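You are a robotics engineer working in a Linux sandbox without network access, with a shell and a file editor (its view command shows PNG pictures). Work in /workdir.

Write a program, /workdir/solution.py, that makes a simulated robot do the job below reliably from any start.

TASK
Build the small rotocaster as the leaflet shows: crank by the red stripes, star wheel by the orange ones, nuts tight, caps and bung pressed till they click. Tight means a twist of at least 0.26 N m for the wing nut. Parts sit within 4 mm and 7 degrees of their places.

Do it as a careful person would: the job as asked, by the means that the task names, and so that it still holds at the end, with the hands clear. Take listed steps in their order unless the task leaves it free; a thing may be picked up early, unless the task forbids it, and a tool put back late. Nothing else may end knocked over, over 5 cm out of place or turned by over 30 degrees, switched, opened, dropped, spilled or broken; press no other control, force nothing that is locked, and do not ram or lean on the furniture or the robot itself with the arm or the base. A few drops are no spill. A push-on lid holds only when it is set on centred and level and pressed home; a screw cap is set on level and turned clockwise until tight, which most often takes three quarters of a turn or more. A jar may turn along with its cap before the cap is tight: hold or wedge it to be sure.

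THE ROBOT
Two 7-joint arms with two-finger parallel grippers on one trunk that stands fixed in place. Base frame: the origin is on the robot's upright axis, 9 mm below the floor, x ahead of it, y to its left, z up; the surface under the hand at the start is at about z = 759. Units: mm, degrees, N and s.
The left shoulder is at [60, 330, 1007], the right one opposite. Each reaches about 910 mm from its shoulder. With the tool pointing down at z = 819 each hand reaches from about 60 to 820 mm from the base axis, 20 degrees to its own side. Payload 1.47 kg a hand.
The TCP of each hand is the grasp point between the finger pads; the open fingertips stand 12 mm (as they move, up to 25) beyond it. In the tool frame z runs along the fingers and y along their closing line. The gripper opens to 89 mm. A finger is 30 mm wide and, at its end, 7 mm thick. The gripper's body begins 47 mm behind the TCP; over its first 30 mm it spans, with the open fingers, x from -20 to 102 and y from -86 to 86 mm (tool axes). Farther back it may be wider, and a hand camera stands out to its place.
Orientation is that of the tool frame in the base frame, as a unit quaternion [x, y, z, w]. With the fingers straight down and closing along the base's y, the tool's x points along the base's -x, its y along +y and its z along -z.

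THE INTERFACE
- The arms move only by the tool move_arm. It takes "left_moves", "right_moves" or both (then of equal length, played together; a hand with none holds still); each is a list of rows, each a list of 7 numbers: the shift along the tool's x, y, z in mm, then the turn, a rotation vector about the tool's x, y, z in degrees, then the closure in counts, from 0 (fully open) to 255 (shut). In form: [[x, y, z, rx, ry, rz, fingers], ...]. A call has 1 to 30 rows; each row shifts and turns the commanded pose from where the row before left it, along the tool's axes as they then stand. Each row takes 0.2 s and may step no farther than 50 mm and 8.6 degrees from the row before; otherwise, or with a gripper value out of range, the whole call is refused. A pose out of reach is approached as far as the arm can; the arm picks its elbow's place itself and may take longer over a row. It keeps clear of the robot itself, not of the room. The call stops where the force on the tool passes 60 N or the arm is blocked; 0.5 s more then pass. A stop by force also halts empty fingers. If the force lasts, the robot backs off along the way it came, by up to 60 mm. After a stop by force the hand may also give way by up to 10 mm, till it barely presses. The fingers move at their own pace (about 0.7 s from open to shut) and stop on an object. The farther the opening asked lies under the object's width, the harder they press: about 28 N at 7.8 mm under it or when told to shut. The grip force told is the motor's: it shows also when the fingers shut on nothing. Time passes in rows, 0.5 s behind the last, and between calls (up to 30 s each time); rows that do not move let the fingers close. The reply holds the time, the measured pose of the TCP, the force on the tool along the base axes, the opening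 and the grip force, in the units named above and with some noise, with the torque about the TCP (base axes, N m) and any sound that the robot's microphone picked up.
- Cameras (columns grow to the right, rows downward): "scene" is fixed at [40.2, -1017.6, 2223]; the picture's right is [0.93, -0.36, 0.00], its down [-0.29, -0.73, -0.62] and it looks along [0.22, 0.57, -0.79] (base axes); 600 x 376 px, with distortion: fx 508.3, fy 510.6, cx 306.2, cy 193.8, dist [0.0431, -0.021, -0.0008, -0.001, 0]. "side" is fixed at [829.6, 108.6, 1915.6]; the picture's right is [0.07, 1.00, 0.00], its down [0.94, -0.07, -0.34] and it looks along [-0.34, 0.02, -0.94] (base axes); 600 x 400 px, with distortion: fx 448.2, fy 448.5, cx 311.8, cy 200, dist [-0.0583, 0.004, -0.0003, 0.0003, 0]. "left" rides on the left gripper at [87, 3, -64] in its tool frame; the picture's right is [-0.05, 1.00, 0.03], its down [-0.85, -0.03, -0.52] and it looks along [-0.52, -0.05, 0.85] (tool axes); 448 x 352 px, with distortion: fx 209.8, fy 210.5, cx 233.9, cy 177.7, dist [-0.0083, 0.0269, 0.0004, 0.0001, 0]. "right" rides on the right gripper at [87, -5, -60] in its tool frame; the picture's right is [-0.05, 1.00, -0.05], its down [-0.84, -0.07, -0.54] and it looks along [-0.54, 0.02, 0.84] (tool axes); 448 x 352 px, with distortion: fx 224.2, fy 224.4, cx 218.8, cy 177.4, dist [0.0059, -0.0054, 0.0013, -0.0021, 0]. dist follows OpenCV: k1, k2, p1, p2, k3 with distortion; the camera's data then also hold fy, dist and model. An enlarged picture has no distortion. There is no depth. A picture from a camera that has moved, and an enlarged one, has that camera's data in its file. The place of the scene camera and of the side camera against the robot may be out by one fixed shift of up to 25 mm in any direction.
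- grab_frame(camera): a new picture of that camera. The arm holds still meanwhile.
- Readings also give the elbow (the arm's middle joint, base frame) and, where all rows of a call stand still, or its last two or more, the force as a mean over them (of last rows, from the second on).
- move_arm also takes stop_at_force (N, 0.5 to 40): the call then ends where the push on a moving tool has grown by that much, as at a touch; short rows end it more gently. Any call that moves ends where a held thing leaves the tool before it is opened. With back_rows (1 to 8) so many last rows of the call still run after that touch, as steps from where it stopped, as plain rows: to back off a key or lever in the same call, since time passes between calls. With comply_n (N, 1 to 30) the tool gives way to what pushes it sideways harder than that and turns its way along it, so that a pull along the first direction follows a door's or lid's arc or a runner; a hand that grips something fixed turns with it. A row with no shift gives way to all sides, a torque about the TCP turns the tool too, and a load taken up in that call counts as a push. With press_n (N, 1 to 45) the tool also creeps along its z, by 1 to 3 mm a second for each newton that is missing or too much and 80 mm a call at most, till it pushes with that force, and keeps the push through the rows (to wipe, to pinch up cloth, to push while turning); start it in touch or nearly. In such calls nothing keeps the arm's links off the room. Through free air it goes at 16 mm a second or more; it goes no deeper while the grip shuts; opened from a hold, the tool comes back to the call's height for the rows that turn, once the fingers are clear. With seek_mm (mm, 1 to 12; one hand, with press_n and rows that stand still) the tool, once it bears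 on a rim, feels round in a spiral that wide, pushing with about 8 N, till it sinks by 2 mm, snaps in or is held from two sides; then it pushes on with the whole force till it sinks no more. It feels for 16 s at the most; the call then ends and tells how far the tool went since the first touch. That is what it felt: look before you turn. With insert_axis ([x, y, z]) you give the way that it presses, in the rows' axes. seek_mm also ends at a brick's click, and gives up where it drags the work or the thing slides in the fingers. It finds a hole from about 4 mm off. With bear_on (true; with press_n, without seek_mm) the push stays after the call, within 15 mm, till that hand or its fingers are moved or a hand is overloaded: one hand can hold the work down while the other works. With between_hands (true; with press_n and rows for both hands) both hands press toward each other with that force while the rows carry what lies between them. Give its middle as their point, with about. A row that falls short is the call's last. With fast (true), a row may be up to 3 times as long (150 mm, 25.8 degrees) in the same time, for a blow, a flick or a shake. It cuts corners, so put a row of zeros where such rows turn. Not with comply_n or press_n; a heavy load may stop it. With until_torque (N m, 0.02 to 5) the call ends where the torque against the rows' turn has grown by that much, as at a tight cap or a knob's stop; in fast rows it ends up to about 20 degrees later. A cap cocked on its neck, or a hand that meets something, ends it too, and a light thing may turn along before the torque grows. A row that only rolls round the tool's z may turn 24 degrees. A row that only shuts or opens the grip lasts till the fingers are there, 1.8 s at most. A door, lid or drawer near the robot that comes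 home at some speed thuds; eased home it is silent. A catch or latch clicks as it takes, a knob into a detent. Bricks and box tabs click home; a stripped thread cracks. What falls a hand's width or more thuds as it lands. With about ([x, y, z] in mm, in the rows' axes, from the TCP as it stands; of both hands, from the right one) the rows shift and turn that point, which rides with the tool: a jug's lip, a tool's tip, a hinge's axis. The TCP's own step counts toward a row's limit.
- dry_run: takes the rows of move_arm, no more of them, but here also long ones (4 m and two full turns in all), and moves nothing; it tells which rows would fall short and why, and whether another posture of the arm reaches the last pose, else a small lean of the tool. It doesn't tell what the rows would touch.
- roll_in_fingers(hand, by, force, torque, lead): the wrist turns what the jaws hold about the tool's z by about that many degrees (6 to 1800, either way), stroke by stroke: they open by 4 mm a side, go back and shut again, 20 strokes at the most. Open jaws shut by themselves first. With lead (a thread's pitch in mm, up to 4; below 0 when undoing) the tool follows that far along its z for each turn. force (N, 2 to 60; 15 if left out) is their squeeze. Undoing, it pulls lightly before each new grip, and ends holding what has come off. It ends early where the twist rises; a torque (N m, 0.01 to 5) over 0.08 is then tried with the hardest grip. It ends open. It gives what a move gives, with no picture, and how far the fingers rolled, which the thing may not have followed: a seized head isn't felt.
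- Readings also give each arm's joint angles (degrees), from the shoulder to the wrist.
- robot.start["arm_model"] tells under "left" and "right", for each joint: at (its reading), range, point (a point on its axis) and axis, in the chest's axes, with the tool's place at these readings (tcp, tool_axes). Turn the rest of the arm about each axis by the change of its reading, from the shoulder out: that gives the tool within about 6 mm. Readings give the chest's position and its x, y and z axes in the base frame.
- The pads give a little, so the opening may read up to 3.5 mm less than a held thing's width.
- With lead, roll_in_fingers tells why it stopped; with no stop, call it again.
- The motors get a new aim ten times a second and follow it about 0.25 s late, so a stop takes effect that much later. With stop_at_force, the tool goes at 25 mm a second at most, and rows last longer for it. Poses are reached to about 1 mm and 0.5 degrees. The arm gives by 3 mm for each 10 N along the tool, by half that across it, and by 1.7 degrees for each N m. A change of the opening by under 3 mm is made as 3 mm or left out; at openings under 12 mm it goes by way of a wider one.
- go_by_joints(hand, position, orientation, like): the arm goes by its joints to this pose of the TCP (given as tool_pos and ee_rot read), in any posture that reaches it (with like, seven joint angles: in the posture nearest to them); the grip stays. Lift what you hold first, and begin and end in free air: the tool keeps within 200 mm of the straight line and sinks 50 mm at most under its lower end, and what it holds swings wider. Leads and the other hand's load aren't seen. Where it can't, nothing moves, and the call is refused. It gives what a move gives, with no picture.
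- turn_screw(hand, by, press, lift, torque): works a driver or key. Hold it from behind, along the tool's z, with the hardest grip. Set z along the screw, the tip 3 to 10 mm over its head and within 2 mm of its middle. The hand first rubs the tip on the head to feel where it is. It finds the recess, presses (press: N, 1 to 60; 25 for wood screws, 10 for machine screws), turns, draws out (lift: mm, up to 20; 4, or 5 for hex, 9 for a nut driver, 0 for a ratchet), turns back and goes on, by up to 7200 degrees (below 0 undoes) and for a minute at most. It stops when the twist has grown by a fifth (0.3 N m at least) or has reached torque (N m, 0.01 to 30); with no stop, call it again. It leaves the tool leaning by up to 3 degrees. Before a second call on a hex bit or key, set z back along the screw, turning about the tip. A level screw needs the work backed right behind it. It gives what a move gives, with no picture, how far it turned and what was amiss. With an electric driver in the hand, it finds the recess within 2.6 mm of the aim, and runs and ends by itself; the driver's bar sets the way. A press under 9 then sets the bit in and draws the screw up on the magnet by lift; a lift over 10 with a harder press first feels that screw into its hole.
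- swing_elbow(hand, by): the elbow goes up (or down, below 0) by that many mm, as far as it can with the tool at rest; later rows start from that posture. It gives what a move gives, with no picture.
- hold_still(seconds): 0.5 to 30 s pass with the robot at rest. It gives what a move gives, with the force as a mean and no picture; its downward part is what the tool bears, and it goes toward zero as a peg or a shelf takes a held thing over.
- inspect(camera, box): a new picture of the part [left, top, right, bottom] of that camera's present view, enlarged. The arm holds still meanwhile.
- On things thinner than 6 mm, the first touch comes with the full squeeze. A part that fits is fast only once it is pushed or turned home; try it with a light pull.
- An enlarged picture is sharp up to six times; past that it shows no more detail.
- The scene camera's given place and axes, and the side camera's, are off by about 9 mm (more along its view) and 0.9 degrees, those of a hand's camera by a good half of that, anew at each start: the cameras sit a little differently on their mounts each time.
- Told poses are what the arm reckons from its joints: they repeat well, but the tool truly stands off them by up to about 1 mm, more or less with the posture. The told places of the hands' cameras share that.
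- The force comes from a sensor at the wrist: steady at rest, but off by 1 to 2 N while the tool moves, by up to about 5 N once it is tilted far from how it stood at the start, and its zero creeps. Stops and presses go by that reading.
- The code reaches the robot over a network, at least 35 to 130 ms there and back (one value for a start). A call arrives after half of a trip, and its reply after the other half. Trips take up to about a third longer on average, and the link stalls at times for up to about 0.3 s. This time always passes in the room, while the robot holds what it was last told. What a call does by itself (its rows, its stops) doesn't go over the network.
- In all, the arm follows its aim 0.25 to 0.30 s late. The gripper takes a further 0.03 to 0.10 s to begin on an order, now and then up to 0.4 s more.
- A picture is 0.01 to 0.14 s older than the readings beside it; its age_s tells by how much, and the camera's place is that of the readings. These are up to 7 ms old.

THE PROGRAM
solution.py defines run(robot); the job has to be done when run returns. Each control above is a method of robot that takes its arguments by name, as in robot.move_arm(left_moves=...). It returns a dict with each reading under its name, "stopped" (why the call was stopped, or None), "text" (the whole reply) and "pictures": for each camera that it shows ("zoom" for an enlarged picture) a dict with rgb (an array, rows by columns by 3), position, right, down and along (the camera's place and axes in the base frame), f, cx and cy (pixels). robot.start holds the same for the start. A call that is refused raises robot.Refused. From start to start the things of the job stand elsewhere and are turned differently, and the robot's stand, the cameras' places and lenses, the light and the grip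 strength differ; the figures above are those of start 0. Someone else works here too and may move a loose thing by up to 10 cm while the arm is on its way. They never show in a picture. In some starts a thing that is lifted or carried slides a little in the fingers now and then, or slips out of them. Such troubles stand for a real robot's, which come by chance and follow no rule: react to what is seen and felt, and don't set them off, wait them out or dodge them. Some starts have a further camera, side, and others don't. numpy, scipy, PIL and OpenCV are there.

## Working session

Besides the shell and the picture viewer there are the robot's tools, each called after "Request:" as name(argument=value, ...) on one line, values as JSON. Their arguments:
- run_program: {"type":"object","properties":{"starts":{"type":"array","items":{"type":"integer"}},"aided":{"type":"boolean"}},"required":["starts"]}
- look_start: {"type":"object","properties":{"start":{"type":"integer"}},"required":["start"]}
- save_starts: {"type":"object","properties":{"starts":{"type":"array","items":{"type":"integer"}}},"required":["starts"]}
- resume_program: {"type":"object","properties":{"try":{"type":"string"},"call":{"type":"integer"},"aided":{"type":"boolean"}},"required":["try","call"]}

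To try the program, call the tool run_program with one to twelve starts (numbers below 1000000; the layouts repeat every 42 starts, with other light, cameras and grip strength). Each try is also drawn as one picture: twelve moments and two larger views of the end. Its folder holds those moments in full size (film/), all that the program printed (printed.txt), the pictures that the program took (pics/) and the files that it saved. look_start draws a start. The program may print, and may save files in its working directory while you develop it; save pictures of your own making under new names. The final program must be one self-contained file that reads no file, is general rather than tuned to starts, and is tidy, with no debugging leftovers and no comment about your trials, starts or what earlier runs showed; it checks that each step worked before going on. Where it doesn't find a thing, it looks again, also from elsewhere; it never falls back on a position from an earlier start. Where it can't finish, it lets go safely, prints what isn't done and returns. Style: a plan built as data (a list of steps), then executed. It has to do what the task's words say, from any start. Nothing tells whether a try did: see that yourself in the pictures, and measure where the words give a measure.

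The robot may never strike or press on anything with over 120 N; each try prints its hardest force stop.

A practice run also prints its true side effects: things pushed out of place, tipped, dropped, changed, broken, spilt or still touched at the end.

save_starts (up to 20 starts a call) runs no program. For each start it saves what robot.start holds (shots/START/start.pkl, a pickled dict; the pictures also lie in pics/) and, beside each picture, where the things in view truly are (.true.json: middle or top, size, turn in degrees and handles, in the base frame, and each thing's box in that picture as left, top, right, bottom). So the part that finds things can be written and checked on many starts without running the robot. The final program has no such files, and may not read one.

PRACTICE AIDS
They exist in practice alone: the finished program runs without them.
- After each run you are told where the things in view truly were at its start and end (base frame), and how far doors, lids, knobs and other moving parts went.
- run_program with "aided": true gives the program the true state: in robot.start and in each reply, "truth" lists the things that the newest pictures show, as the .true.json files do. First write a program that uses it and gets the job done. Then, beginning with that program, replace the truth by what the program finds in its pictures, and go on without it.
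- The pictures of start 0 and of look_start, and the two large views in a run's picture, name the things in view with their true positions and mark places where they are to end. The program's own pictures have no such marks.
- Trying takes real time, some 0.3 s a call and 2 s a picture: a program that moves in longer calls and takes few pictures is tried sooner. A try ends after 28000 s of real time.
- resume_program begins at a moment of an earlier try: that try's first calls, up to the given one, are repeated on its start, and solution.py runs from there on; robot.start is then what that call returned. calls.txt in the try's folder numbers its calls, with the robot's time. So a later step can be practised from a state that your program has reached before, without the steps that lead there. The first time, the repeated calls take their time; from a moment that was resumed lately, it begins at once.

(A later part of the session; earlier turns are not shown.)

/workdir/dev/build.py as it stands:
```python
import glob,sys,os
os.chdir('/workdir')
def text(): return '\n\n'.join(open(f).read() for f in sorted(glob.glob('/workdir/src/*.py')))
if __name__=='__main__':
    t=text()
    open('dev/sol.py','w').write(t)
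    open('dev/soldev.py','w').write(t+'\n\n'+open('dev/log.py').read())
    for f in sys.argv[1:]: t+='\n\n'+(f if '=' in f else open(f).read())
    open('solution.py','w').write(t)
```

```bash
cd /workdir && cat src/h_handling.py
```

```text
# ---------------------------------------------------------------------------
# Taking, carrying and putting in
# ---------------------------------------------------------------------------

SEEN, CLEARLY_SEEN = 0.5, 0.7
OVERSHOOT = 8  # a part that goes this far beyond its place has missed it
LIGHT_PULL = 1.5  # N
LOOK_ALIKES = {"lower mould": "upper mould"}
# Where a part is tried, one after the other: mm along the line of sight and across it.
PECKS = [(0, 0), (0, 0), (1, 0), (-1, 0), (0, 0.9), (0, -0.9), (2, 0), (-2, 0), (1, 1), (-1, -1), (1, -1), (-1, 1)]


def sight(bench, arm, thing, spread, slack):
    """Fits a thing to a fresh close picture; returns its pose and how well the picture bears that out."""
    view = arm.look(np.vstack([thing.corners + offset for offset in slack * np.array([X, -X, Y, -Y])]), 1.1)
    screens = bench.screens(thing)
    T = fit(thing.shape, thing.pose, [view], spread, screens, slack)
    score = support(thing.shape, T, [view], screens)
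    for twin in bench.named(LOOK_ALIKES.get(thing.name)) if not thing.host else ():
        if support(twin.shape, T, [view], screens) > max(score, SEEN):
            T, twin.pose = twin.pose, T
            return T, CLEARLY_SEEN
    return T, max(score, 1.35 * merit(thing.shape, T, [view], screens))


def fit_in_hand(bench, arm, view, starts=()):
    """Finds how the load sits between the pads; False if it can't be made out.

    Where it no longer sits as it did, the starts, each a (slide down, swing) pair, are tried as well.
    """
    thing, tool, screens = arm.load, view.carrier, bench.screens(arm.load)
    pads = tool @ pose(Z * (tip_reach(arm.gap) - 6))
    thing.pose = tool @ arm.hold
    within, plain = inverse(pads) @ thing.pose, exposure(view, thing.shape, thing.pose, screens)

    def trial(slide, swing, spread, slack):
        T = nudged(pads, [0, 0, -slide, *tool[:3, 1] * swing]) @ within
        T = fit(thing.shape, T, [view], spread, screens, slack, tool[:3, :3], pads[:3, 3])
        moved, borne = twist_between(pads, T @ inverse(within)), support(thing.shape, T, [view], screens)
        oddness = (0.03 * (max(moved[2], 0) + np.log1p(np.linalg.norm(moved[:3]))) + 0.003 * np.linalg.norm(moved[3:])
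                   + 0.004 * slack + 0.3 * max(plain - exposure(view, thing.shape, T, screens), 0))
        hidden = concealed(view, thing.shape, T, screens)
        accounted = 0.7 * explained(view, thing.shape, T, hidden) + 0.3 * explained(view, thing.shape, T, hidden, thing.pose)
        return (borne * accounted ** 0.5 - oddness if borne > SEEN else -1), T

    trials = [trial(0, 0, [0.8, 0.5, 0.4, 0.2, 0.5, 0.2], 2)]
    for slide, swing in starts:
        if max(score for score, _ in trials) < (0.85 if slide < 10 and not swing else 0.7):
            trials.append(trial(slide, swing, [0.9 + slide / 8, 0.5, 2.5, 0.4, 4.5, 0.4], 6.5))
    score, T = max(trials, key=lambda entry: entry[0])
    if score > 0:
        thing.pose, arm.hold = T, inverse(tool) @ T
    return score > 0


def check_hold(bench, arm):
    corners = carry(arm.tool @ arm.hold, arm.load.shape.vertices)
    view = arm.look(np.vstack([corners, corners - 15 * Z]), 1.3)
    return fit_in_hand(bench, arm, view, itertools.product(range(0, 45, 5), (0, -12, 12, -25, 25)))


def opening(bench, T, width):
    """The widest useful gap with which the hand has room on its way down to T."""
    obstacles = bench.obstacles()

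    def worth(gap):
        room = min(obstacles.clearance(shifted(T, Z * up), gap) for up in (0, 15, 35))
        return room + 0.01 * gap if room > 0.5 else -gap

    return max((min(width + extra, FULL_GAP) for extra in (20, 14, 9, 6)), key=worth)


def withdraw(bench, arm):
    arm.move(shifted(arm.aim, Z * 20), stride=8)
    arm.move(arm.within_reach(shifted(arm.aim, Z * 20)), bench.over(arm, arm.aim, 35))


def take(bench, thing, transfer):
    """Grips a thing; False if it turns out to lie so that the transfer must be planned anew."""
    arm, grasp = transfer.arm, transfer.start @ inverse(transfer.hold)
    bench.venture = [grasp]
    arm.set_gap(transfer.width + 30)
    bench.travel(arm, bench.over(arm, grasp, 50))
    T, score = sight(bench, arm, thing, on_table(4), 7)
    if score < (SEEN if thing.examined else CLEARLY_SEEN):
        if score > 0.8 * SEEN and not thing.examined and examine(bench, thing) > CREDIBLE:
            return False
        thing.astray = True
        raise Trouble(f"the {thing.name} isn't where it was")
    moved = np.abs(carry(T, thing.shape.vertices) - thing.corners).max()
    grasp, thing.pose = T @ inverse(thing.pose) @ grasp, T
    if moved > 6 or bench.obstacles(thing).clearance(grasp, min(transfer.width + 6, FULL_GAP)) < 0.3:
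        return False
    arm.set_gap(opening(bench, grasp, transfer.width))
    fingertips = carry(grasp, box_corners(hand_boxes(transfer.width)[:2]))[:, 2].min()
    arm.settle(shifted(grasp, Z * (thing.corners[:, 2].max() + 8 - fingertips)), Z * 20, -Z)
    arm.tare()
    if arm.advance(-Z, arm.aim[2, 3] - grasp[2, 3], 5, 3):
        if arm.tool[2, 3] - grasp[2, 3] > 2.5:
            raise Trouble(f"the fingers met something on their way round the {thing.name}")
        arm.move(shifted(arm.aim, Z * (1 + tip_reach(transfer.width) - tip_reach(arm.gap))))
    arm.grip(0)
    if not max(transfer.width - 4.5, 1.5) < arm.gap < transfer.width + 2:
        arm.grip(opening(bench, arm.tool, max(arm.gap, transfer.width)))
        raise Trouble(f"the fingers missed the {thing.name}")
    arm.hold = shifted(transfer.hold, carry(inverse(arm.tool), grasp[:3, 3]) * [1, 0, 1])
    arm.load, arm.held_gap = thing, arm.gap
    bench.venture = [transfer.goal @ inverse(transfer.hold)]
    return True


def draw_out(arm, way, depth):
    """Draws the load back out of its place, unless a light pull shows that it is fast there."""
    start = arm.aim
    arm.move(shifted(start, -4 * way), stride=2)
    arm.load.fast = arm.force @ way > LIGHT_PULL
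    arm.move(start if arm.load.fast else shifted(start, -way * (depth + 5)), stride=4)


def let_go(bench, arm):
    thing, arm.load = arm.load, None
    thing.pose, thing.examined = arm.tool @ arm.hold, False
    arm.grip(opening(bench, arm.tool, arm.gap + 1))
    withdraw(bench, arm)


def set_down(bench, arm, T):
    """Sets the load down on the table, in the pose T or below it."""
    thing = arm.load
    bench.travel(arm, bench.over(arm, T @ inverse(arm.hold), 25, SLIDE))
    sure = check_hold(bench, arm)
    poised = shifted(T @ inverse(arm.hold), Z * 6)
    arm.move(bench.over(arm, poised, 15))
    arm.advance(-Z, arm.aim[2, 3] - poised[2, 3], 3)
    arm.advance(-Z, HOP + 12, 2.5, 1.2)
    let_go(bench, arm)
    thing.pose = shifted(T, (thing.pose - T)[:3, 3] * [1, 1, 0])
    thing.pose[2, 3] += bench.table - thing.corners[:, 2].min()
    thing.astray = not sure


def put_aside(bench, arm):
    """Sets the load down at a free spot, however it sits in the hand."""
    thing, kind, seat = arm.load, KINDS[arm.load.name], inverse(arm.hold)
    planner, spots = Planner(bench, thing), free_spots(bench, thing)
    for hop, up in itertools.product((HOP, 3 * HOP), kind.ups + kind.odd_ups):
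        poses = [shifted(U, Z * hop) for T in lying(thing, spots, up) for U in alike(thing, T)]
        cost, T = planner.best_end(arm, np.reshape(poses, (-1, 4, 4)), seat, seat, arm.gap, 0 * Z, MOST_COST)
        if cost < np.inf:
            return set_down(bench, arm, T)
    raise Trouble(f"there is no room to set the {thing.name} down")


def arrival_for(bench, step):
    back = bench.placed[step.host].pose[:3, :3] @ step.way * [-1, -1, 0] * (step.depth + 8) * (step.way[2] == 0)
    return Arrival(back, step.part == "wing nut")


def best_route(bench, step, parts, goal):
    """That one of the parts which is easiest to bring to the goal, and the transfers that do it."""
    planners, route, thing = [Planner(bench, part) for part in parts], [], None
    for legs, good_enough in ((1, 0), (2, 30), (3, 1000)):
        for planner in planners if route_cost(route) > good_enough else ():
            better = planner.route([goal], arrival_for(bench, step), legs, route_cost(route))
            route, thing = (better, planner.thing) if better else (route, thing)
    if not route:
        for part in parts:
            part.astray = True
        raise Trouble(f"no {step.part} lies so that it can be taken")
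    return thing, route


def goal_of(bench, step):
    return bench.placed[step.host].pose @ bench.sized(step.at)


def misfits_at(bench, step):
    """The parts that were put in at the step's place, but don't sit right."""
    return [part for part in bench.named(step.part) if not part.host and part.place is not None
            and np.linalg.norm((part.pose - goal_of(bench, step))[:3, 3]) < 25]


def fetch(bench, step):
    """Gets the step's part into a hand, gripped so that it can be put in; returns that transfer."""
    host = bench.placed[step.host]
    for _ in range(8):
        loose, misfits = [part for part in bench.named(step.part) if not part.host], misfits_at(bench, step)
        thing, route = best_route(bench, step, misfits or loose, goal_of(bench, step))
        arm = route[0].arm
        if take(bench, thing, route[0]):
            if misfits and step.finish != "set":
                draw_out(arm, host.pose[:3, :3] @ step.way, step.depth)
            if not thing.fast:
                arm.move(shifted(arm.aim, Z * 30), stride=10)
            if thing.fast or len(route) == 1:
                return route[0]
            set_down(bench, arm, route[0].goal)
            bench.shun_venture()
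    raise Trouble(f"no good grip on the {step.part} was found")


def find_host(bench, arm, host):
    """Finds just where the host stands; a poor sighting will do only if the whole build was looked at lately."""
    board, start = bench.placed["board"], arm.aim
    wary, board.examined = not board.examined, False
    least = SEEN * (1.15 if wary else 0.8)
    T, score = sight(bench, arm, host, on_table(3, 1), 8)
    if score < least:
        arm.move(bench.over(arm, shifted(start, start[:3, 0] * 35), 55))
        T, score = max((T, score), sight(bench, arm, host, on_table(3, 1), 8), key=lambda entry: entry[1])
        arm.move(start)
    if score >= least:
        bench.shift(host, T)
    displaced = host.host and (np.abs(offset_from_place(host, host.host.pose)) > np.repeat([6, 3], 3)).any()
    if score < least or wary and displaced:
        bench.doubted = True
        raise Trouble(f"the {host.name} isn't where it was")


def host_in(bench, view, host, place):
    """The host's pose as the view shows it, truest near this place within it."""
    tilt = np.clip(12 / host.shape.radius, 0.05, 0.3)
    return fit(host.shape, host.pose, [view], [1, 1, 0.5, tilt, tilt, 0.3], bench.screens(host), 3,
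               pivot=(host.pose @ place)[:3, 3])


def line_up(bench, arm, step, place, starts):
    """Looks at the load and its host together; returns the tool pose that puts the one in its place."""
    host, skin = bench.placed[step.host], arm.load.shape.skin
    ahead = carry(place, skin) @ step.way
    leading = skin[ahead > ahead.max() - 28]
    mouth = carry(host.pose @ shifted(place, -step.way * step.depth), leading)
    around = mouth.mean(0) + 25 * np.vstack([np.eye(3), -np.eye(3)])
    view = arm.look(np.vstack([carry(arm.tool @ arm.hold, leading), mouth, around]), 1.5)
    if not fit_in_hand(bench, arm, view, starts) and starts:
        raise Trouble(f"the {arm.load.name} has shifted in the fingers")
    return host_in(bench, view, host, place) @ place @ inverse(arm.hold)


def feel_in(arm, home, way, force):
    """Eases the load along `way` toward the tool pose `home`; returns how far short of that it ends."""
    def short():
        return (home - arm.tool)[:3, 3] @ way

    before = np.inf
    for _ in range(8):
        touched = arm.advance(way, max(short(), -1) + 3, 3, 1.5)
        before = min(before, short())
        if touched or way[2] > -0.5:
            arm.press(way, force)
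            if before - short() < 0.6 or short() < 0.5:
                break
            before = short()
        elif short() < -OVERSHOOT:
            break
        arm.ease(way)
    return short()


def insert(bench, step, transfer):
    """Brings the load into its place, and keeps hold of it; returns that place, within the host."""
    arm, host, thing = transfer.arm, bench.placed[step.host], transfer.arm.load
    place, depth, finish = inverse(host.pose) @ transfer.goal, step.depth * bench.scale, FINISHES[step.finish]
    proud = max(finish.proud, min(depth / 4, 3.5))

    def poised():
        return host.pose @ shifted(place, -step.way * (depth + 5)) @ inverse(arm.hold)

    bench.travel(arm, bench.over(arm, poised(), 25, SLIDE))
    if not check_hold(bench, arm):
        raise Trouble(f"the {thing.name} can't be made out in the hand")
    find_host(bench, arm, host)
    way, home = host.pose[:3, :3] @ step.way, host.pose @ place @ inverse(arm.hold)
    if arm.posture(poised()) is None or bench.obstacles(thing).clearance(shifted(home, Z), arm.gap) < 0.1:
        raise Trouble(f"the {thing.name} has shifted too far in the fingers")
    arm.move(bench.over(arm, poised(), 15))
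    arm.move(shifted(poised(), Z * (arm.aim - poised())[2, 3]))
    if all(arm.advance(-Z, (arm.aim - poised())[2, 3], 4) for _ in range(2)):
        raise Trouble(f"the {thing.name} met something on its way down")
    for hand in bench.arms:
        hand.heard = ""
    arm.tare()
    for along, across in PECKS:
        home = line_up(bench, arm, step, place, [(0, 0), (5, 0)])
        aside = unit(np.cross(way, thing.middle - (arm.tool @ arm.mount)[:3, 3]))
        home = shifted(home, along * np.cross(aside, way) + across * aside)
        arm.settle(shifted(home, -way * (depth + 3)), arm.hold[:3, 3], way)
        short = feel_in(arm, home, way, finish.nudge)
        if short < -OVERSHOOT:
            break
        arm.ease(way)
        if short < proud:
            miss = twist_between(line_up(bench, arm, step, place, []) @ arm.hold, thing.pose)
            if -miss[:3] @ way < proud + 1.5:
                return place
        arm.move(shifted(arm.aim, -way * (depth + 5 - min(short, depth))), stride=4)
    bench.doubted = True
    raise Trouble(f"the {thing.name} won't go in")


def put_in(bench, step):
    transfer = fetch(bench, step)
    thing = transfer.arm.load
    if not thing.fast:
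        thing.place = insert(bench, step, transfer)
    thing.host, bench.placed[step.label] = bench.placed[step.host], thing
```

```bash
cd /workdir && python3 dev/build.py dev/log.py "UNTIL='plain-side rest'" "_LIMIT=12000" && cat src/hh_finishing.py
```

```text
# ---------------------------------------------------------------------------
# Making parts fast, and checking them
# ---------------------------------------------------------------------------

TIGHT = 0.26  # N m
PITCH, STUD_END = 1.0, 9  # the studs' thread, and how far they stand over the batten
JUST_CLEAR = 1.2  # how far over the batten a nut is run down to
WINGS_FREE = 50  # the opening at which the fingers pass round a nut's wings


def offset_from_place(thing, host_pose):
    """How a thing is shifted and turned off its place, in the host's axes; a round one's place turns with it."""
    within = inverse(host_pose) @ thing.pose
    if thing.name in ("wing nut", "bung", "peg"):
        thing.place = pose(thing.place[:3, 3], turn(Z * heading(within[:3, 0])))
    return min((twist_between(thing.place, T) for T in alike(thing, within)), key=np.linalg.norm)


def check(bench, step, proud=0):
    """Looks whether the part sits in its place, or at most `proud` mm short of it, and notes where it is."""
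    thing, host = bench.placed[step.label], bench.placed[step.host]

    def measure(host_pose):
        shift, tilt = offset_from_place(thing, host_pose).reshape(2, 3)
        excused = step.way * np.clip(shift @ step.way, -proud, 0)
        return excused, shift - excused, np.linalg.norm(tilt)

    view, screens = bench.active.look(thing.corners, 1.8), bench.screens(thing)
    spread = np.repeat([1.5, min(80 / thing.shape.radius, 2)], 3)
    excused = measure(host.pose)[0]
    starts = host.pose @ shifted(thing.place, excused), thing.pose
    fits = [fit(thing.shape, T, [view], spread, screens, 5) for T in starts]
    borne = [support(thing.shape, T, [view], screens) for T in fits]
    thing.pose = fits[int(borne[1] > borne[0] + 0.15)]
    excused, shift, tilt = measure(host_in(bench, view, host, thing.place))
    if max(borne) < SEEN or np.linalg.norm(shift) > 4 or tilt > 5:
        if thing.fast:
            thing.pose = starts[0]
            return
        seen = examine(bench, thing) > CREDIBLE
        excused, shift, tilt = measure(host.pose)
        if not seen or np.linalg.norm(shift) > 5 or tilt > 6.5:
            thing.host, thing.astray, bench.doubted = None, not seen, True
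            del bench.placed[step.label]
            raise Trouble(f"the {thing.name} doesn't sit in its place")
    play = np.array(step.play)
    thing.pose = host.pose @ shifted(thing.place, excused + np.clip(shift, -play, play))


def release(bench, step, proud=0):
    if bench.active.load:
        let_go(bench, bench.active)
        check(bench, step, proud)


def press_home(bench, step):
    """Presses on the part with the shut fingers till it clicks."""
    thing = bench.placed[step.label]
    thing.fast |= any("snap" in arm.heard for arm in bench.arms)
    release(bench, step, 0 if thing.fast else FINISHES[step.finish].proud)
    if thing.fast:
        return
    top, poses = carry(thing.pose, Z * thing.shape.vertices[:, 2].max()), []
    for yaw, lean, axis in itertools.product(range(0, 360, 90), (0, -10, 10, -20, 20), (X, Y)):
        R = tool_axes(heading(thing.pose[:3, 0]) + yaw) @ turn(axis * lean)
        tip = [*-np.sign(R[2, :2].round(2)) * (14, 6), tip_reach(0)]
        poses.append(pose(top - R @ tip, R))
    arm, T = easiest(bench, poses, 0, thing)
    arm.set_gap(0)
    bench.travel(arm, bench.over(arm, T, 20))
    arm.grip(0)
    arm.settle(shifted(T, Z * 8), Z * 20, -Z)
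    arm.tare()
    arm.advance(-Z, 13, 4, 1.5)
    for force, rock in [(12, 0), (20, 0), (28, 0), (36, 0), (45, 0), (45, 1.5), (45, 3), (53, 0)]:
        if "snap" not in arm.heard:
            arm.press(-Z, force, [shifted(arm.yielded(-Z), rock * aside) for aside in (X, Y, -X, -Y, 0 * Z)])
    arm.ease(-Z)
    arm.move(shifted(arm.aim, Z * 15), stride=5)
    arm.set_gap(60)
    withdraw(bench, arm)
    thing.fast = "snap" in arm.heard
    check(bench, step)
    if not thing.fast:
        bench.placed.pop(step.label).host = None
        raise Trouble(f"the {thing.name} didn't click")


def nut_height(nut):
    """How far the nut stands above the batten."""
    return (nut.pose - nut.host.pose @ nut.place)[2, 3]


def at_wings(bench, nut, yaw):
    """The tool's pose for holding the nut's wings, turned about as the yaw says."""
    wings = heading(nut.pose[:3, 0])
    return pose(nut.pose[:3, 3] + Z * (13 * bench.scale + tip_reach(3)), tool_axes(yaw + wrap(2 * (wings - yaw)) / 2))


def shut_on_wings(arm):
    arm.tare()
    arm.grip(0)
    if not 1.5 < arm.gap < 5.5:
        raise Trouble("the fingers missed the nut's wings")


def open_from_wings(arm):
    arm.move(arm.tool, stride=3)
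    arm.grip(WINGS_FREE)


@contextlib.contextmanager
def holding_nut(bench, step):
    """Has a hand hold the step's nut on its stud, and let go of it afterward."""
    arm, nut = bench.active, bench.placed[step.label]
    if not arm.load:
        arm, T = easiest(bench, [at_wings(bench, nut, yaw) for yaw in (0, 180)], WINGS_FREE, nut)
        arm.set_gap(WINGS_FREE)
        bench.travel(arm, bench.over(arm, T, 35))
        find_host(bench, arm, nut.host)
        check(bench, step, STUD_END)
        T = at_wings(bench, nut, heading(T[:3, 0]))
        arm.settle(shifted(T, Z * 12), Z * 25, -Z)
        if arm.advance(-Z, 12, 5):
            raise Trouble("the fingers met something on their way round the nut")
    try:
        if not arm.load:
            shut_on_wings(arm)
        arm.load = None
        yield nut
    finally:
        open_from_wings(arm)
    withdraw(bench, arm)
    check(bench, step, STUD_END)


def twist(bench, nut, by, pace, **options):
    """Turns the nut clockwise, leaning on it lightly, stroke by stroke; True if that was stopped."""
    arm, sense = bench.active, np.sign(by)
    while by * sense > 2:
        room = arm.room_to_roll(sense)
        if room < min(abs(by), 15):
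            open_from_wings(arm)
            T = at_wings(bench, nut, heading(arm.tool[:3, 0]))
            arm.move(*[shifted(T, Z) @ pose(R=turn(-Z * sense * back)) for back in (0, 90, 180)])
            arm.move(T @ pose(R=turn(Z * 180)))
            shut_on_wings(arm)
            room += 180
        stroke, centre = min(abs(by), room, 28 * pace), nut.pose[:3, 3]
        turns = np.linspace(0, sense * stroke, int(np.ceil(stroke / pace)) + 1)[1:]
        stopped = arm.press(-Z, 4, [pose(centre, turn(-Z * a)) @ shifted(arm.aim, -centre) for a in turns], 2, **options)
        sunk = sense * (room - arm.room_to_roll(sense)) * PITCH / 360
        nut.pose, by = pose(centre - Z * sunk, turn(Z * heading(arm.tool[:3, 0]))), by - turns[-1]
        if stopped:
            return True
    return False


def screw_down(bench, step, torque=-np.inf, back_off=0):
    """Runs the nut down till it is just clear of the batten, and then on till it resists with this torque."""
    with holding_nut(bench, step) as nut:
        arm, gently = bench.active, True
        for _ in range(3):
            if nut_height(nut) > JUST_CLEAR + 1:
                twist(bench, nut, 360 * (nut_height(nut) - JUST_CLEAR) / PITCH, 8, until_torque=0.25)
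        if nut_height(nut) > JUST_CLEAR + 2.5:
            raise Trouble("the nut doesn't run down its stud")
        for count in itertools.count():
            if arm.twist >= torque:
                break
            if count > 90 or nut_height(nut) < -3:
                raise Trouble("the nut doesn't get tight")
            stopped = twist(bench, nut, 4.5, 1.2) if gently else twist(bench, nut, 36, 3, until_torque=0.15)
            gently = stopped or arm.twist > 0.08
        nut.fast |= torque > TIGHT
        twist(bench, nut, -back_off, 8)


# How a part is made fast, how hard it is nudged into its place before, and how proud of that it may stand then.
# One nut alone tips the batten: so the first is only run down, and the second backed off from its first touch,
# before they are tightened in turn.
Finish = collections.namedtuple("Finish", "action nudge proud")
FINISHES = {"set": Finish(release, 7, 2), "push": Finish(release, 7, 2.5),
            "click": Finish(press_home, 6, 3.8), "plug": Finish(press_home, 8, 7),
            "run down": Finish(screw_down, 4, 8),
            "touch down": Finish(functools.partial(screw_down, torque=0.45 * TIGHT, back_off=80), 4, 8),
            "tighten": Finish(functools.partial(screw_down, torque=1.5 * TIGHT), 4, 8)}
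```

Request:
run_program(starts=[42])

```text
start 42: the program ran to its end; ended at 215 s after 127 calls; force stops 0; side effects: none; picture: runs/030_start42/film.png
truly, at the start (base frame, mm): caster base board middle [487.0, 142.0, 779.0], turned -163.0 degrees; upright middle [715.0, -181.0, 833.0], turned 174.0 degrees; frame rest middle [454.0, 519.0, 815.0], turned 126.0 degrees; upright middle [709.0, -237.0, 833.0], turned 174.0 degrees; frame rest middle [394.0, 604.0, 815.0], turned -104.0 degrees; striker peg middle [780.0, -297.0, 781.0], turned -173.0 degrees; outer frame middle [644.0, 541.0, 772.0], turned 58.0 degrees; inner frame middle [340.0, 314.0, 791.0], turned -84.0 degrees; star wheel middle [648.0, -293.0, 779.0], turned 78.0 degrees; crank middle [611.0, -45.0, 768.0], turned 119.0 degrees; lower mould half middle [496.0, -389.0, 772.0], turned -109.0 degrees; upper mould half middle [368.0, -430.0, 770.0], turned 12.0 degrees; clamp batten middle [496.0, -263.0, 764.0], turned 114.0 degrees; blue bearing cap middle [560.0, -330.0, 769.0], turned -82.0 degrees; blue bearing cap middle [602.0, -142.0, 766.0], turned 155.0 degrees; black bearing cap middle [648.0, -409.0, 766.0], turned -29.0 degrees
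truly, at the end (base frame, mm): caster base board middle [487.0, 142.0, 779.0], turned -163.0 degrees; upright middle [715.0, -181.0, 833.0], turned 174.0 degrees; frame rest middle [454.0, 519.0, 815.0], turned 126.0 degrees; upright middle [709.0, -237.0, 833.0], turned 174.0 degrees; frame rest middle [469.0, 203.0, 823.0], turned -163.0 degrees; striker peg middle [467.0, 137.0, 788.0], turned 170.0 degrees; outer frame middle [644.0, 541.0, 772.0], turned 58.0 degrees; inner frame middle [340.0, 314.0, 791.0], turned -84.0 degrees; star wheel middle [648.0, -293.0, 779.0], turned 78.0 degrees; crank middle [611.0, -45.0, 768.0], turned 119.0 degrees; lower mould half middle [496.0, -389.0, 772.0], turned -109.0 degrees; upper mould half middle [368.0, -430.0, 770.0], turned 12.0 degrees; clamp batten middle [496.0, -263.0, 764.0], turned 114.0 degrees; blue bearing cap middle [560.0, -330.0, 769.0], turned -82.0 degrees; blue bearing cap middle [602.0, -142.0, 766.0], turned 155.0 degrees; black bearing cap middle [648.0, -409.0, 766.0], turned -29.0 degrees
c127 tep.label==UNTIL: raise RuntimeError('until')
                          ^^^^^^^^^^^^^^^^^^^^^^^^^^^
RuntimeError: until

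c127 real 189 cpu 48 pics 38
```

```bash
cd /workdir && python3 dev/build.py dev/log.py "_LIMIT=12000" && df -h /workdir | tail -1 && nproc
```

```text
/dev/vda        252G  6.5G   75G   9% /
2
```

Request:
run_program(starts=[17,14,42,44,46,48,49,50,51,52])

```text
start 17: the program ran to its end; ended at 1837 s after 1113 calls; force stops 0; side effects: none; picture: runs/031_start17/film.png
truly, at the start (base frame, mm): caster base board middle [603.0, -72.0, 773.0], turned -5.0 degrees; upright middle [742.0, -258.0, 830.0], turned -167.0 degrees; frame rest middle [486.0, 505.0, 810.0], turned -100.0 degrees; upright middle [755.0, -316.0, 830.0], turned -167.0 degrees; frame rest middle [314.0, 436.0, 810.0], turned 60.0 degrees; striker peg middle [490.0, -666.0, 775.0], turned -164.0 degrees; outer frame middle [663.0, 307.0, 766.0], turned -85.0 degrees; inner frame middle [446.0, 275.0, 786.0], turned -178.0 degrees; star wheel middle [700.0, -487.0, 773.0], turned -82.0 degrees; crank middle [378.0, -624.0, 761.0], turned 38.0 degrees; lower mould half middle [516.0, -573.0, 765.0], turned -63.0 degrees; upper mould half middle [539.0, -408.0, 763.0], turned -153.0 degrees; clamp batten middle [360.0, -55.0, 757.0], turned -139.0 degrees; blue bearing cap middle [639.0, -469.0, 759.0], turned -70.0 degrees; blue bearing cap middle [603.0, -268.0, 759.0], turned 150.0 degrees; black bearing cap middle [650.0, -549.0, 759.0], turned -37.0 degrees
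truly, at the end (base frame, mm): caster base board middle [603.0, -72.0, 773.0], turned -5.0 degrees; upright middle [731.0, -83.0, 831.0], turned -95.0 degrees; frame rest middle [598.0, -138.0, 819.0], turned -5.0 degrees; upright middle [475.0, -61.0, 831.0], turned 85.0 degrees; frame rest middle [609.0, -5.0, 819.0], turned 175.0 degrees; outer frame middle [614.0, -73.0, 892.0], turned -5.0 degrees; inner frame middle [603.0, -81.0, 912.0], turned -5.0 degrees; star wheel middle [596.0, -168.0, 895.0], turned -5.0 degrees; crank middle [769.0, -113.0, 894.0], turned -5.0 degrees; lower mould half middle [604.0, -71.0, 897.0], turned -5.0 degrees; upper mould half middle [605.0, -71.0, 916.0], turned -5.0 degrees; clamp batten middle [604.0, -72.0, 932.0], turned 175.0 degrees; blue bearing cap middle [731.0, -83.0, 903.0], turned 85.0 degrees; blue bearing cap middle [475.0, -61.0, 903.0], turned 86.0 degrees; black bearing cap middle [597.0, -149.0, 903.0], turned 175.0 degrees; black bearing cap middle [611.0, 4.0, 903.0], turned -5.0 degrees
c597 crank: the crank isn't where it was
c1113 The rotocaster is built.
c1113 real 2543 cpu 129 pics 170

start 14: the program ran to its end; ended at 1815 s after 1097 calls; force stops 0; side effects: none; picture: runs/031_start14/film.png
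truly, at the start (base frame, mm): caster base board middle [545.0, -109.0, 768.0], turned -85.0 degrees; upright middle [720.0, -404.0, 824.0], turned 168.0 degrees; frame rest middle [473.0, 396.0, 805.0], turned -35.0 degrees; upright middle [707.0, -461.0, 824.0], turned 168.0 degrees; frame rest middle [593.0, 290.0, 805.0], turned 75.0 degrees; striker peg middle [333.0, -370.0, 770.0], turned -2.0 degrees; outer frame middle [816.0, 367.0, 760.0], turned 65.0 degrees; inner frame middle [398.0, 235.0, 781.0], turned 179.0 degrees; star wheel middle [598.0, -478.0, 768.0], turned -19.0 degrees; crank middle [440.0, -686.0, 755.0], turned -42.0 degrees; lower mould half middle [326.0, -225.0, 760.0], turned 145.0 degrees; upper mould half middle [386.0, -524.0, 757.0], turned -73.0 degrees; clamp batten middle [436.0, -394.0, 752.0], turned 165.0 degrees; black bearing cap middle [299.0, -411.0, 753.0], turned 118.0 degrees; black bearing cap middle [496.0, -463.0, 753.0], turned -41.0 degrees; blue bearing cap middle [619.0, -401.0, 753.0], turned 130.0 degrees
truly, at the end (base frame, mm): caster base board middle [546.0, -109.0, 768.0], turned -85.0 degrees; upright middle [535.0, 19.0, 825.0], turned -175.0 degrees; frame rest middle [479.0, -114.0, 814.0], turned 95.0 degrees; upright middle [557.0, -236.0, 825.0], turned -175.0 degrees; frame rest middle [613.0, -103.0, 814.0], turned 95.0 degrees; striker peg middle [547.0, -131.0, 777.0], turned -126.0 degrees; outer frame middle [546.0, -118.0, 886.0], turned -85.0 degrees; inner frame middle [534.0, -109.0, 906.0], turned -85.0 degrees; star wheel middle [445.0, -116.0, 890.0], turned 95.0 degrees; crank middle [534.0, -277.0, 888.0], turned -85.0 degrees; lower mould half middle [544.0, -108.0, 891.0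], turned -85.0 degrees; upper mould half middle [544.0, -108.0, 911.0], turned 94.0 degrees; clamp batten middle [544.0, -108.0, 926.0], turned 94.0 degrees; black bearing cap middle [557.0, -236.0, 897.0], turned -174.0 degrees; black bearing cap middle [535.0, 19.0, 897.0], turned 5.0 degrees; blue bearing cap middle [469.0, -114.0, 897.0], turned 95.0 degrees
c1097 The rotocaster is built.
c1097 real 2497 cpu 140 pics 168

start 42: the program ran to its end; ended at 1703 s after 1080 calls; force stops 0; side effects: none; picture: runs/031_start42/film.png
truly, at the start (base frame, mm): caster base board middle [487.0, 142.0, 779.0], turned -163.0 degrees; upright middle [715.0, -181.0, 833.0], turned 174.0 degrees; frame rest middle [454.0, 519.0, 815.0], turned 126.0 degrees; upright middle [709.0, -237.0, 833.0], turned 174.0 degrees; frame rest middle [394.0, 604.0, 815.0], turned -104.0 degrees; striker peg middle [780.0, -297.0, 781.0], turned -173.0 degrees; outer frame middle [644.0, 541.0, 772.0], turned 58.0 degrees; inner frame middle [340.0, 314.0, 791.0], turned -84.0 degrees; star wheel middle [648.0, -293.0, 779.0], turned 78.0 degrees; crank middle [611.0, -45.0, 768.0], turned 119.0 degrees; lower mould half middle [496.0, -389.0, 772.0], turned -109.0 degrees; upper mould half middle [368.0, -430.0, 770.0], turned 12.0 degrees; clamp batten middle [496.0, -263.0, 764.0], turned 114.0 degrees; blue bearing cap middle [560.0, -330.0, 769.0], turned -82.0 degrees; blue bearing cap middle [602.0, -142.0, 766.0], turned 155.0 degrees; black bearing cap middle [648.0, -409.0, 766.0], turned -29.0 degrees
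truly, at the end (base frame, mm): caster base board middle [487.0, 142.0, 779.0], turned -163.0 degrees; upright middle [603.0, 178.0, 834.0], turned 107.0 degrees; frame rest middle [506.0, 81.0, 823.0], turned -164.0 degrees; upright middle [371.0, 107.0, 834.0], turned 107.0 degrees; frame rest middle [469.0, 203.0, 823.0], turned -163.0 degrees; striker peg middle [468.0, 137.0, 788.0], turned 111.0 degrees; outer frame middle [478.0, 140.0, 891.0], turned -163.0 degrees; inner frame middle [485.0, 153.0, 910.0], turned -163.0 degrees; star wheel middle [461.0, 232.0, 895.0], turned 17.0 degrees; crank middle [327.0, 120.0, 893.0], turned -163.0 degrees; lower mould half middle [487.0, 143.0, 896.0], turned 17.0 degrees; upper mould half middle [488.0, 143.0, 915.0], turned 16.0 degrees; clamp batten middle [488.0, 144.0, 929.0], turned -164.0 degrees; blue bearing cap middle [371.0, 107.0, 902.0], turned 107.0 degrees; blue bearing cap middle [603.0, 178.0, 902.0], turned -73.0 degrees; black bearing cap middle [509.0, 73.0, 902.0], turned -163.0 degrees
c1074 The rotocaster is built.
c1074 real 2436 cpu 141 pics 169

start 44: the program ran to its end; ended at 1686 s after 1064 calls; force stops 0; side effects: none; picture: runs/031_start44/film.png
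truly, at the start (base frame, mm): caster base board middle [466.0, 22.0, 764.0], turned 92.0 degrees; upright middle [751.0, -202.0, 820.0], turned -159.0 degrees; frame rest middle [308.0, 505.0, 801.0], turned 170.0 degrees; upright middle [772.0, -257.0, 820.0], turned -159.0 degrees; frame rest middle [416.0, 527.0, 801.0], turned 121.0 degrees; striker peg middle [650.0, -103.0, 766.0], turned -72.0 degrees; outer frame middle [744.0, 536.0, 757.0], turned -80.0 degrees; inner frame middle [502.0, 320.0, 777.0], turned 171.0 degrees; star wheel middle [716.0, -370.0, 750.0], turned 71.0 degrees; crank middle [737.0, -90.0, 752.0], turned -155.0 degrees; lower mould half middle [401.0, -424.0, 756.0], turned -59.0 degrees; upper mould half middle [528.0, -381.0, 754.0], turned 3.0 degrees; clamp batten middle [536.0, -539.0, 748.0], turned -164.0 degrees; blue bearing cap middle [624.0, -292.0, 750.0], turned 6.0 degrees; blue bearing cap middle [525.0, -232.0, 750.0], turned 125.0 degrees; black bearing cap middle [592.0, -193.0, 753.0], turned -59.0 degrees
truly, at the end (base frame, mm): caster base board middle [467.0, 22.0, 764.0], turned 92.0 degrees; upright middle [463.0, 150.0, 821.0], turned -178.0 degrees; frame rest middle [400.0, 21.0, 810.0], turned 92.0 degrees; upright middle [470.0, -105.0, 821.0], turned -178.0 degrees; frame rest middle [534.0, 24.0, 810.0], turned 91.0 degrees; striker peg middle [466.0, 44.0, 773.0], turned -38.0 degrees; outer frame middle [466.0, 31.0, 882.0], turned 92.0 degrees; inner frame middle [476.0, 21.0, 902.0], turned 92.0 degrees; star wheel middle [565.0, 24.0, 886.0], turned -88.0 degrees; crank middle [487.0, 189.0, 884.0], turned 92.0 degrees; lower mould half middle [466.0, 21.0, 887.0], turned -88.0 degrees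; upper mould half middle [466.0, 20.0, 907.0], turned 92.0 degrees; clamp batten middle [466.0, 20.0, 922.0], turned -89.0 degrees; blue bearing cap middle [463.0, 150.0, 893.0], turned 2.0 degrees; blue bearing cap middle [470.0, -105.0, 893.0], turned -180.0 degrees; black bearing cap middle [543.0, 23.0, 893.0], turned -89.0 degrees
c1064 The rotocaster is built.
c1064 real 2311 cpu 123 pics 161

start 46: the program ran to its end; ended at 1718 s after 1098 calls; force stops 0; side effects: none; picture: runs/031_start46/film.png
truly, at the start (base frame, mm): caster base board middle [530.0, 176.0, 776.0], turned -177.0 degrees; upright middle [733.0, -143.0, 832.0], turned -169.0 degrees; frame rest middle [372.0, 546.0, 813.0], turned -62.0 degrees; upright middle [744.0, -200.0, 832.0], turned -169.0 degrees; frame rest middle [392.0, 630.0, 813.0], turned -41.0 degrees; striker peg middle [831.0, -396.0, 778.0], turned 99.0 degrees; outer frame middle [794.0, 514.0, 769.0], turned -67.0 degrees; inner frame middle [401.0, 373.0, 789.0], turned -88.0 degrees; star wheel middle [646.0, -322.0, 776.0], turned 107.0 degrees; crank middle [442.0, -497.0, 764.0], turned 144.0 degrees; lower mould half middle [751.0, -38.0, 768.0], turned -21.0 degrees; upper mould half middle [402.0, -307.0, 766.0], turned 131.0 degrees; clamp batten middle [462.0, -114.0, 760.0], turned 53.0 degrees; blue bearing cap middle [358.0, -115.0, 762.0], turned -105.0 degrees; blue bearing cap middle [467.0, -212.0, 762.0], turned -138.0 degrees; black bearing cap middle [651.0, -62.0, 762.0], turned 137.0 degrees
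truly, at the end (base frame, mm): caster base board middle [530.0, 176.0, 776.0], turned -177.0 degrees; upright middle [657.0, 184.0, 833.0], turned -87.0 degrees; frame rest middle [527.0, 242.0, 822.0], turned 3.0 degrees; upright middle [404.0, 169.0, 833.0], turned -87.0 degrees; frame rest middle [535.0, 109.0, 822.0], turned 3.0 degrees; striker peg middle [509.0, 175.0, 785.0], turned 75.0 degrees; outer frame middle [521.0, 176.0, 893.0], turned -177.0 degrees; inner frame middle [531.0, 186.0, 913.0], turned -177.0 degrees; star wheel middle [526.0, 272.0, 897.0], turned -177.0 degrees; crank middle [365.0, 193.0, 895.0], turned -177.0 degrees; lower mould half middle [532.0, 175.0, 898.0], turned 3.0 degrees; upper mould half middle [532.0, 175.0, 917.0], turned -177.0 degrees; clamp batten middle [532.0, 176.0, 933.0], turned 2.0 degrees; blue bearing cap middle [657.0, 184.0, 904.0], turned 94.0 degrees; blue bearing cap middle [404.0, 169.0, 904.0], turned 95.0 degrees; black bearing cap middle [527.0, 252.0, 904.0], turned 3.0 degrees
c451 orange-side frame cap: the black cap doesn't sit in its place
c711 first wing nut: the wing nut has slipped out of the fingers
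c1098 The rotocaster is built.
c1098 real 2314 cpu 144 pics 179

start 48: the program ran to its end; ended at 1826 s after 1090 calls; force stops 1, the hardest at 64 N; side effects: none; picture: runs/031_start48/film.png
truly, at the start (base frame, mm): caster base board middle [427.0, 23.0, 774.0], turned 143.0 degrees; upright middle [657.0, -279.0, 834.0], turned 170.0 degrees; frame rest middle [407.0, 639.0, 813.0], turned -172.0 degrees; upright middle [646.0, -341.0, 834.0], turned 168.0 degrees; frame rest middle [335.0, 516.0, 813.0], turned -43.0 degrees; striker peg middle [360.0, -455.0, 776.0], turned -124.0 degrees; outer frame middle [703.0, 408.0, 766.0], turned -13.0 degrees; inner frame middle [359.0, 357.0, 787.0], turned 78.0 degrees; star wheel middle [635.0, -404.0, 793.0], turned 80.0 degrees; crank middle [281.0, -580.0, 761.0], turned 119.0 degrees; lower mould half middle [726.0, -545.0, 766.0], turned -138.0 degrees; upper mould half middle [478.0, -562.0, 763.0], turned -50.0 degrees; clamp batten middle [326.0, -212.0, 757.0], turned -170.0 degrees; black bearing cap middle [492.0, -248.0, 759.0], turned -176.0 degrees; black bearing cap middle [549.0, -324.0, 759.0], turned -98.0 degrees; blue bearing cap middle [444.0, -348.0, 759.0], turned -166.0 degrees
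truly, at the end (base frame, mm): caster base board middle [427.0, 23.0, 774.0], turned 143.0 degrees; upright middle [536.0, -58.0, 835.0], turned -127.0 degrees; frame rest middle [384.0, -33.0, 823.0], turned 143.0 degrees; upright middle [319.0, 106.0, 835.0], turned -127.0 degrees; frame rest middle [471.0, 80.0, 823.0], turned -37.0 degrees; striker peg middle [410.0, 37.0, 783.0], turned 11.0 degrees; outer frame middle [418.0, 31.0, 900.0], turned 143.0 degrees; inner frame middle [434.0, 34.0, 921.0], turned 143.0 degrees; star wheel middle [490.0, 108.0, 903.0], turned 143.0 degrees; crank middle [302.0, 154.0, 902.0], turned 143.0 degrees; lower mould half middle [428.0, 25.0, 905.0], turned -37.0 degrees; upper mould half middle [428.0, 24.0, 926.0], turned 143.0 degrees; clamp batten middle [428.0, 25.0, 942.0], turned -37.0 degrees; black bearing cap middle [536.0, -58.0, 911.0], turned -127.0 degrees; black bearing cap middle [319.0, 106.0, 911.0], turned -127.0 degrees; blue bearing cap middle [476.0, 90.0, 911.0], turned -37.0 degrees
c596 crank: the fingers missed the crank
c601 crank: the crank isn't where it was
c1090 The rotocaster is built.
c1090 real 2327 cpu 183 pics 176

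start 49: the program ran to its end; ended at 1894 s after 1179 calls; force stops 0; side effects: none; picture: runs/031_start49/film.png
truly, at the start (base frame, mm): caster base board middle [583.0, 183.0, 763.0], turned 11.0 degrees; upright middle [666.0, -42.0, 817.0], turned -160.0 degrees; frame rest middle [352.0, 672.0, 799.0], turned 1.0 degrees; upright middle [685.0, -95.0, 817.0], turned -160.0 degrees; frame rest middle [355.0, 301.0, 799.0], turned 0.0 degrees; striker peg middle [587.0, 49.0, 765.0], turned 47.0 degrees; outer frame middle [553.0, 626.0, 756.0], turned -86.0 degrees; inner frame middle [347.0, 456.0, 776.0], turned 98.0 degrees; star wheel middle [704.0, -149.0, 780.0], turned 110.0 degrees; crank middle [525.0, -408.0, 752.0], turned 66.0 degrees; lower mould half middle [380.0, -44.0, 756.0], turned -153.0 degrees; upper mould half middle [475.0, -118.0, 754.0], turned 6.0 degrees; clamp batten middle [421.0, -251.0, 748.0], turned -118.0 degrees; blue bearing cap middle [534.0, -4.0, 750.0], turned -162.0 degrees; blue bearing cap middle [602.0, -224.0, 750.0], turned 61.0 degrees; black bearing cap middle [334.0, -155.0, 750.0], turned 30.0 degrees
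truly, at the end (base frame, mm): caster base board middle [583.0, 183.0, 763.0], turned 11.0 degrees; upright middle [703.0, 206.0, 818.0], turned 101.0 degrees; frame rest middle [595.0, 120.0, 807.0], turned -169.0 degrees; upright middle [463.0, 160.0, 818.0], turned 101.0 degrees; frame rest middle [571.0, 247.0, 807.0], turned 11.0 degrees; striker peg middle [603.0, 187.0, 772.0], turned 63.0 degrees; outer frame middle [593.0, 185.0, 876.0], turned 11.0 degrees; inner frame middle [586.0, 173.0, 895.0], turned 11.0 degrees; star wheel middle [601.0, 91.0, 880.0], turned -169.0 degrees; crank middle [745.0, 189.0, 878.0], turned 11.0 degrees; lower mould half middle [584.0, 182.0, 881.0], turned 10.0 degrees; upper mould half middle [584.0, 182.0, 900.0], turned 10.0 degrees; clamp batten middle [584.0, 182.0, 915.0], turned 10.0 degrees; blue bearing cap middle [703.0, 206.0, 887.0], turned -79.0 degrees; blue bearing cap middle [463.0, 160.0, 887.0], turned 101.0 degrees; black bearing cap middle [597.0, 111.0, 887.0], turned -170.0 degrees
c237 outer frame: the outer frame isn't where it was
c749 first wing nut: the wing nut has slipped out of the fingers
c1179 The rotocaster is built.
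c1179 real 2664 cpu 156 pics 176

start 50: the program ran to its end; ended at 1772 s after 804 calls; force stops 0; side effects: none; picture: runs/031_start50/film.png
truly, at the start (base frame, mm): caster base board middle [577.0, -51.0, 775.0], turned -87.0 degrees; upright middle [688.0, -293.0, 831.0], turned -8.0 degrees; frame rest middle [445.0, 487.0, 811.0], turned 121.0 degrees; upright middle [679.0, -351.0, 831.0], turned 172.0 degrees; frame rest middle [531.0, 494.0, 811.0], turned -54.0 degrees; striker peg middle [315.0, -382.0, 777.0], turned -37.0 degrees; outer frame middle [796.0, 229.0, 767.0], turned 177.0 degrees; inner frame middle [446.0, 308.0, 787.0], turned 62.0 degrees; star wheel middle [730.0, -436.0, 775.0], turned 94.0 degrees; crank middle [472.0, -444.0, 762.0], turned -120.0 degrees; lower mould half middle [492.0, -590.0, 767.0], turned 80.0 degrees; upper mould half middle [299.0, -526.0, 764.0], turned -51.0 degrees; clamp batten middle [353.0, -9.0, 758.0], turned -104.0 degrees; blue bearing cap middle [430.0, -248.0, 760.0], turned -11.0 degrees; blue bearing cap middle [491.0, -511.0, 760.0], turned -140.0 degrees; black bearing cap middle [509.0, -361.0, 760.0], turned 100.0 degrees
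truly, at the end (base frame, mm): caster base board middle [577.0, -51.0, 775.0], turned -87.0 degrees; upright middle [583.0, -177.0, 832.0], turned 3.0 degrees; frame rest middle [644.0, -47.0, 820.0], turned 93.0 degrees; upright middle [571.0, 76.0, 831.0], turned 3.0 degrees; frame rest middle [511.0, -55.0, 820.0], turned 93.0 degrees; striker peg middle [578.0, -73.0, 783.0], turned -158.0 degrees; outer frame middle [577.0, -61.0, 892.0], turned -87.0 degrees; inner frame middle [566.0, -51.0, 912.0], turned -87.0 degrees; star wheel middle [730.0, -436.0, 775.0], turned 94.0 degrees; crank middle [472.0, -444.0, 762.0], turned -120.0 degrees; lower mould half middle [492.0, -590.0, 767.0], turned 80.0 degrees; upper mould half middle [299.0, -526.0, 764.0], turned -51.0 degrees; clamp batten middle [353.0, -9.0, 758.0], turned -104.0 degrees; blue bearing cap middle [571.0, 76.0, 903.0], turned 3.0 degrees; blue bearing cap middle [583.0, -177.0, 903.0], turned -177.0 degrees; black bearing cap middle [501.0, -54.0, 903.0], turned 93.0 degrees
c419 orange-side frame cap: the black cap has slipped out of the fingers
c440 orange-side frame cap: the black cap isn't where it was
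c525 plain-side frame cap: no black cap lies so that it can be taken
c579 plain-side frame cap: no black cap lies so that it can be taken
c601 plain-side frame cap: no black cap lies so that it can be taken
c683 plain-side frame cap: no black cap lies so that it can be taken
c769 plain-side frame cap: no black cap lies so that it can be taken
c793 plain-side frame cap: no black cap lies so that it can be taken
c801 plain-side frame cap: no black cap lies so that it can be taken
c804 Not done: plain-side frame cap, crank, star wheel, lower mould, upper mould, batten, first wing nut, second wing nut, bung
c804 real 2050 cpu 695 pics 222

start 51: the program ran to its end; ended at 1656 s after 1041 calls; force stops 0; side effects: none; picture: runs/031_start51/film.png
truly, at the start (base frame, mm): caster base board middle [404.0, 158.0, 778.0], turned -174.0 degrees; upright middle [676.0, -188.0, 837.0], turned -155.0 degrees; frame rest middle [576.0, 640.0, 817.0], turned 35.0 degrees; upright middle [703.0, -244.0, 837.0], turned -155.0 degrees; frame rest middle [321.0, 618.0, 817.0], turned 162.0 degrees; striker peg middle [269.0, -451.0, 780.0], turned 120.0 degrees; outer frame middle [677.0, 491.0, 770.0], turned 1.0 degrees; inner frame middle [324.0, 414.0, 791.0], turned -92.0 degrees; star wheel middle [730.0, -301.0, 796.0], turned 115.0 degrees; crank middle [511.0, -62.0, 765.0], turned 124.0 degrees; lower mould half middle [402.0, -454.0, 769.0], turned -75.0 degrees; upper mould half middle [437.0, -113.0, 767.0], turned 82.0 degrees; clamp batten middle [272.0, -280.0, 760.0], turned -99.0 degrees; blue bearing cap middle [393.0, -187.0, 763.0], turned -14.0 degrees; blue bearing cap middle [521.0, -172.0, 763.0], turned -58.0 degrees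; black bearing cap middle [555.0, -497.0, 763.0], turned 164.0 degrees
truly, at the end (base frame, mm): caster base board middle [404.0, 158.0, 778.0], turned -174.0 degrees; upright middle [538.0, 173.0, 838.0], turned -84.0 degrees; frame rest middle [397.0, 228.0, 826.0], turned 6.0 degrees; upright middle [270.0, 144.0, 838.0], turned -84.0 degrees; frame rest middle [412.0, 88.0, 826.0], turned -174.0 degrees; striker peg middle [382.0, 156.0, 787.0], turned -16.0 degrees; outer frame middle [395.0, 158.0, 902.0], turned -174.0 degrees; inner frame middle [404.0, 169.0, 923.0], turned -174.0 degrees; star wheel middle [395.0, 260.0, 906.0], turned -174.0 degrees; crank middle [227.0, 167.0, 904.0], turned -174.0 degrees; lower mould half middle [405.0, 158.0, 908.0], turned 6.0 degrees; upper mould half middle [405.0, 158.0, 928.0], turned -174.0 degrees; clamp batten middle [405.0, 158.0, 945.0], turned 6.0 degrees; blue bearing cap middle [538.0, 173.0, 914.0], turned -85.0 degrees; blue bearing cap middle [270.0, 144.0, 914.0], turned 96.0 degrees; black bearing cap middle [414.0, 79.0, 914.0], turned -175.0 degrees
c1041 The rotocaster is built.
c1041 real 2196 cpu 115 pics 160

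start 52: the program ran to its end; ended at 1707 s after 1047 calls; force stops 0; side effects: none; picture: runs/031_start52/film.png
truly, at the start (base frame, mm): caster base board middle [505.0, 72.0, 763.0], turned 27.0 degrees; upright middle [816.0, -308.0, 818.0], turned 163.0 degrees; frame rest middle [408.0, 518.0, 799.0], turned 165.0 degrees; upright middle [800.0, -363.0, 818.0], turned 163.0 degrees; frame rest middle [417.0, 410.0, 799.0], turned -9.0 degrees; striker peg middle [520.0, -610.0, 765.0], turned -28.0 degrees; outer frame middle [696.0, 442.0, 756.0], turned -57.0 degrees; inner frame middle [414.0, 264.0, 775.0], turned -60.0 degrees; star wheel middle [783.0, -418.0, 780.0], turned 73.0 degrees; crank middle [482.0, -437.0, 751.0], turned 34.0 degrees; lower mould half middle [665.0, -563.0, 755.0], turned -7.0 degrees; upper mould half middle [469.0, -191.0, 753.0], turned -117.0 degrees; clamp batten middle [631.0, -101.0, 747.0], turned 21.0 degrees; black bearing cap middle [632.0, -187.0, 749.0], turned -119.0 degrees; black bearing cap middle [481.0, -306.0, 749.0], turned -103.0 degrees; blue bearing cap middle [583.0, -277.0, 749.0], turned -51.0 degrees
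truly, at the end (base frame, mm): caster base board middle [505.0, 72.0, 763.0], turned 27.0 degrees; upright middle [395.0, 15.0, 819.0], turned -63.0 degrees; frame rest middle [535.0, 15.0, 808.0], turned 27.0 degrees; upright middle [615.0, 129.0, 819.0], turned -63.0 degrees; frame rest middle [475.0, 130.0, 808.0], turned 27.0 degrees; striker peg middle [523.0, 82.0, 771.0], turned -5.0 degrees; outer frame middle [515.0, 77.0, 878.0], turned 27.0 degrees; inner frame middle [510.0, 64.0, 897.0], turned 27.0 degrees; star wheel middle [550.0, -12.0, 881.0], turned 28.0 degrees; crank middle [662.0, 125.0, 879.0], turned 28.0 degrees; lower mould half middle [506.0, 73.0, 883.0], turned 28.0 degrees; upper mould half middle [506.0, 73.0, 901.0], turned 27.0 degrees; clamp batten middle [506.0, 73.0, 917.0], turned 27.0 degrees; black bearing cap middle [395.0, 15.0, 888.0], turned 117.0 degrees; black bearing cap middle [615.0, 129.0, 888.0], turned -62.0 degrees; blue bearing cap middle [540.0, 6.0, 888.0], turned -153.0 degrees
c1046 The rotocaster is built.
c1046 real 2495 cpu 139 pics 165
```

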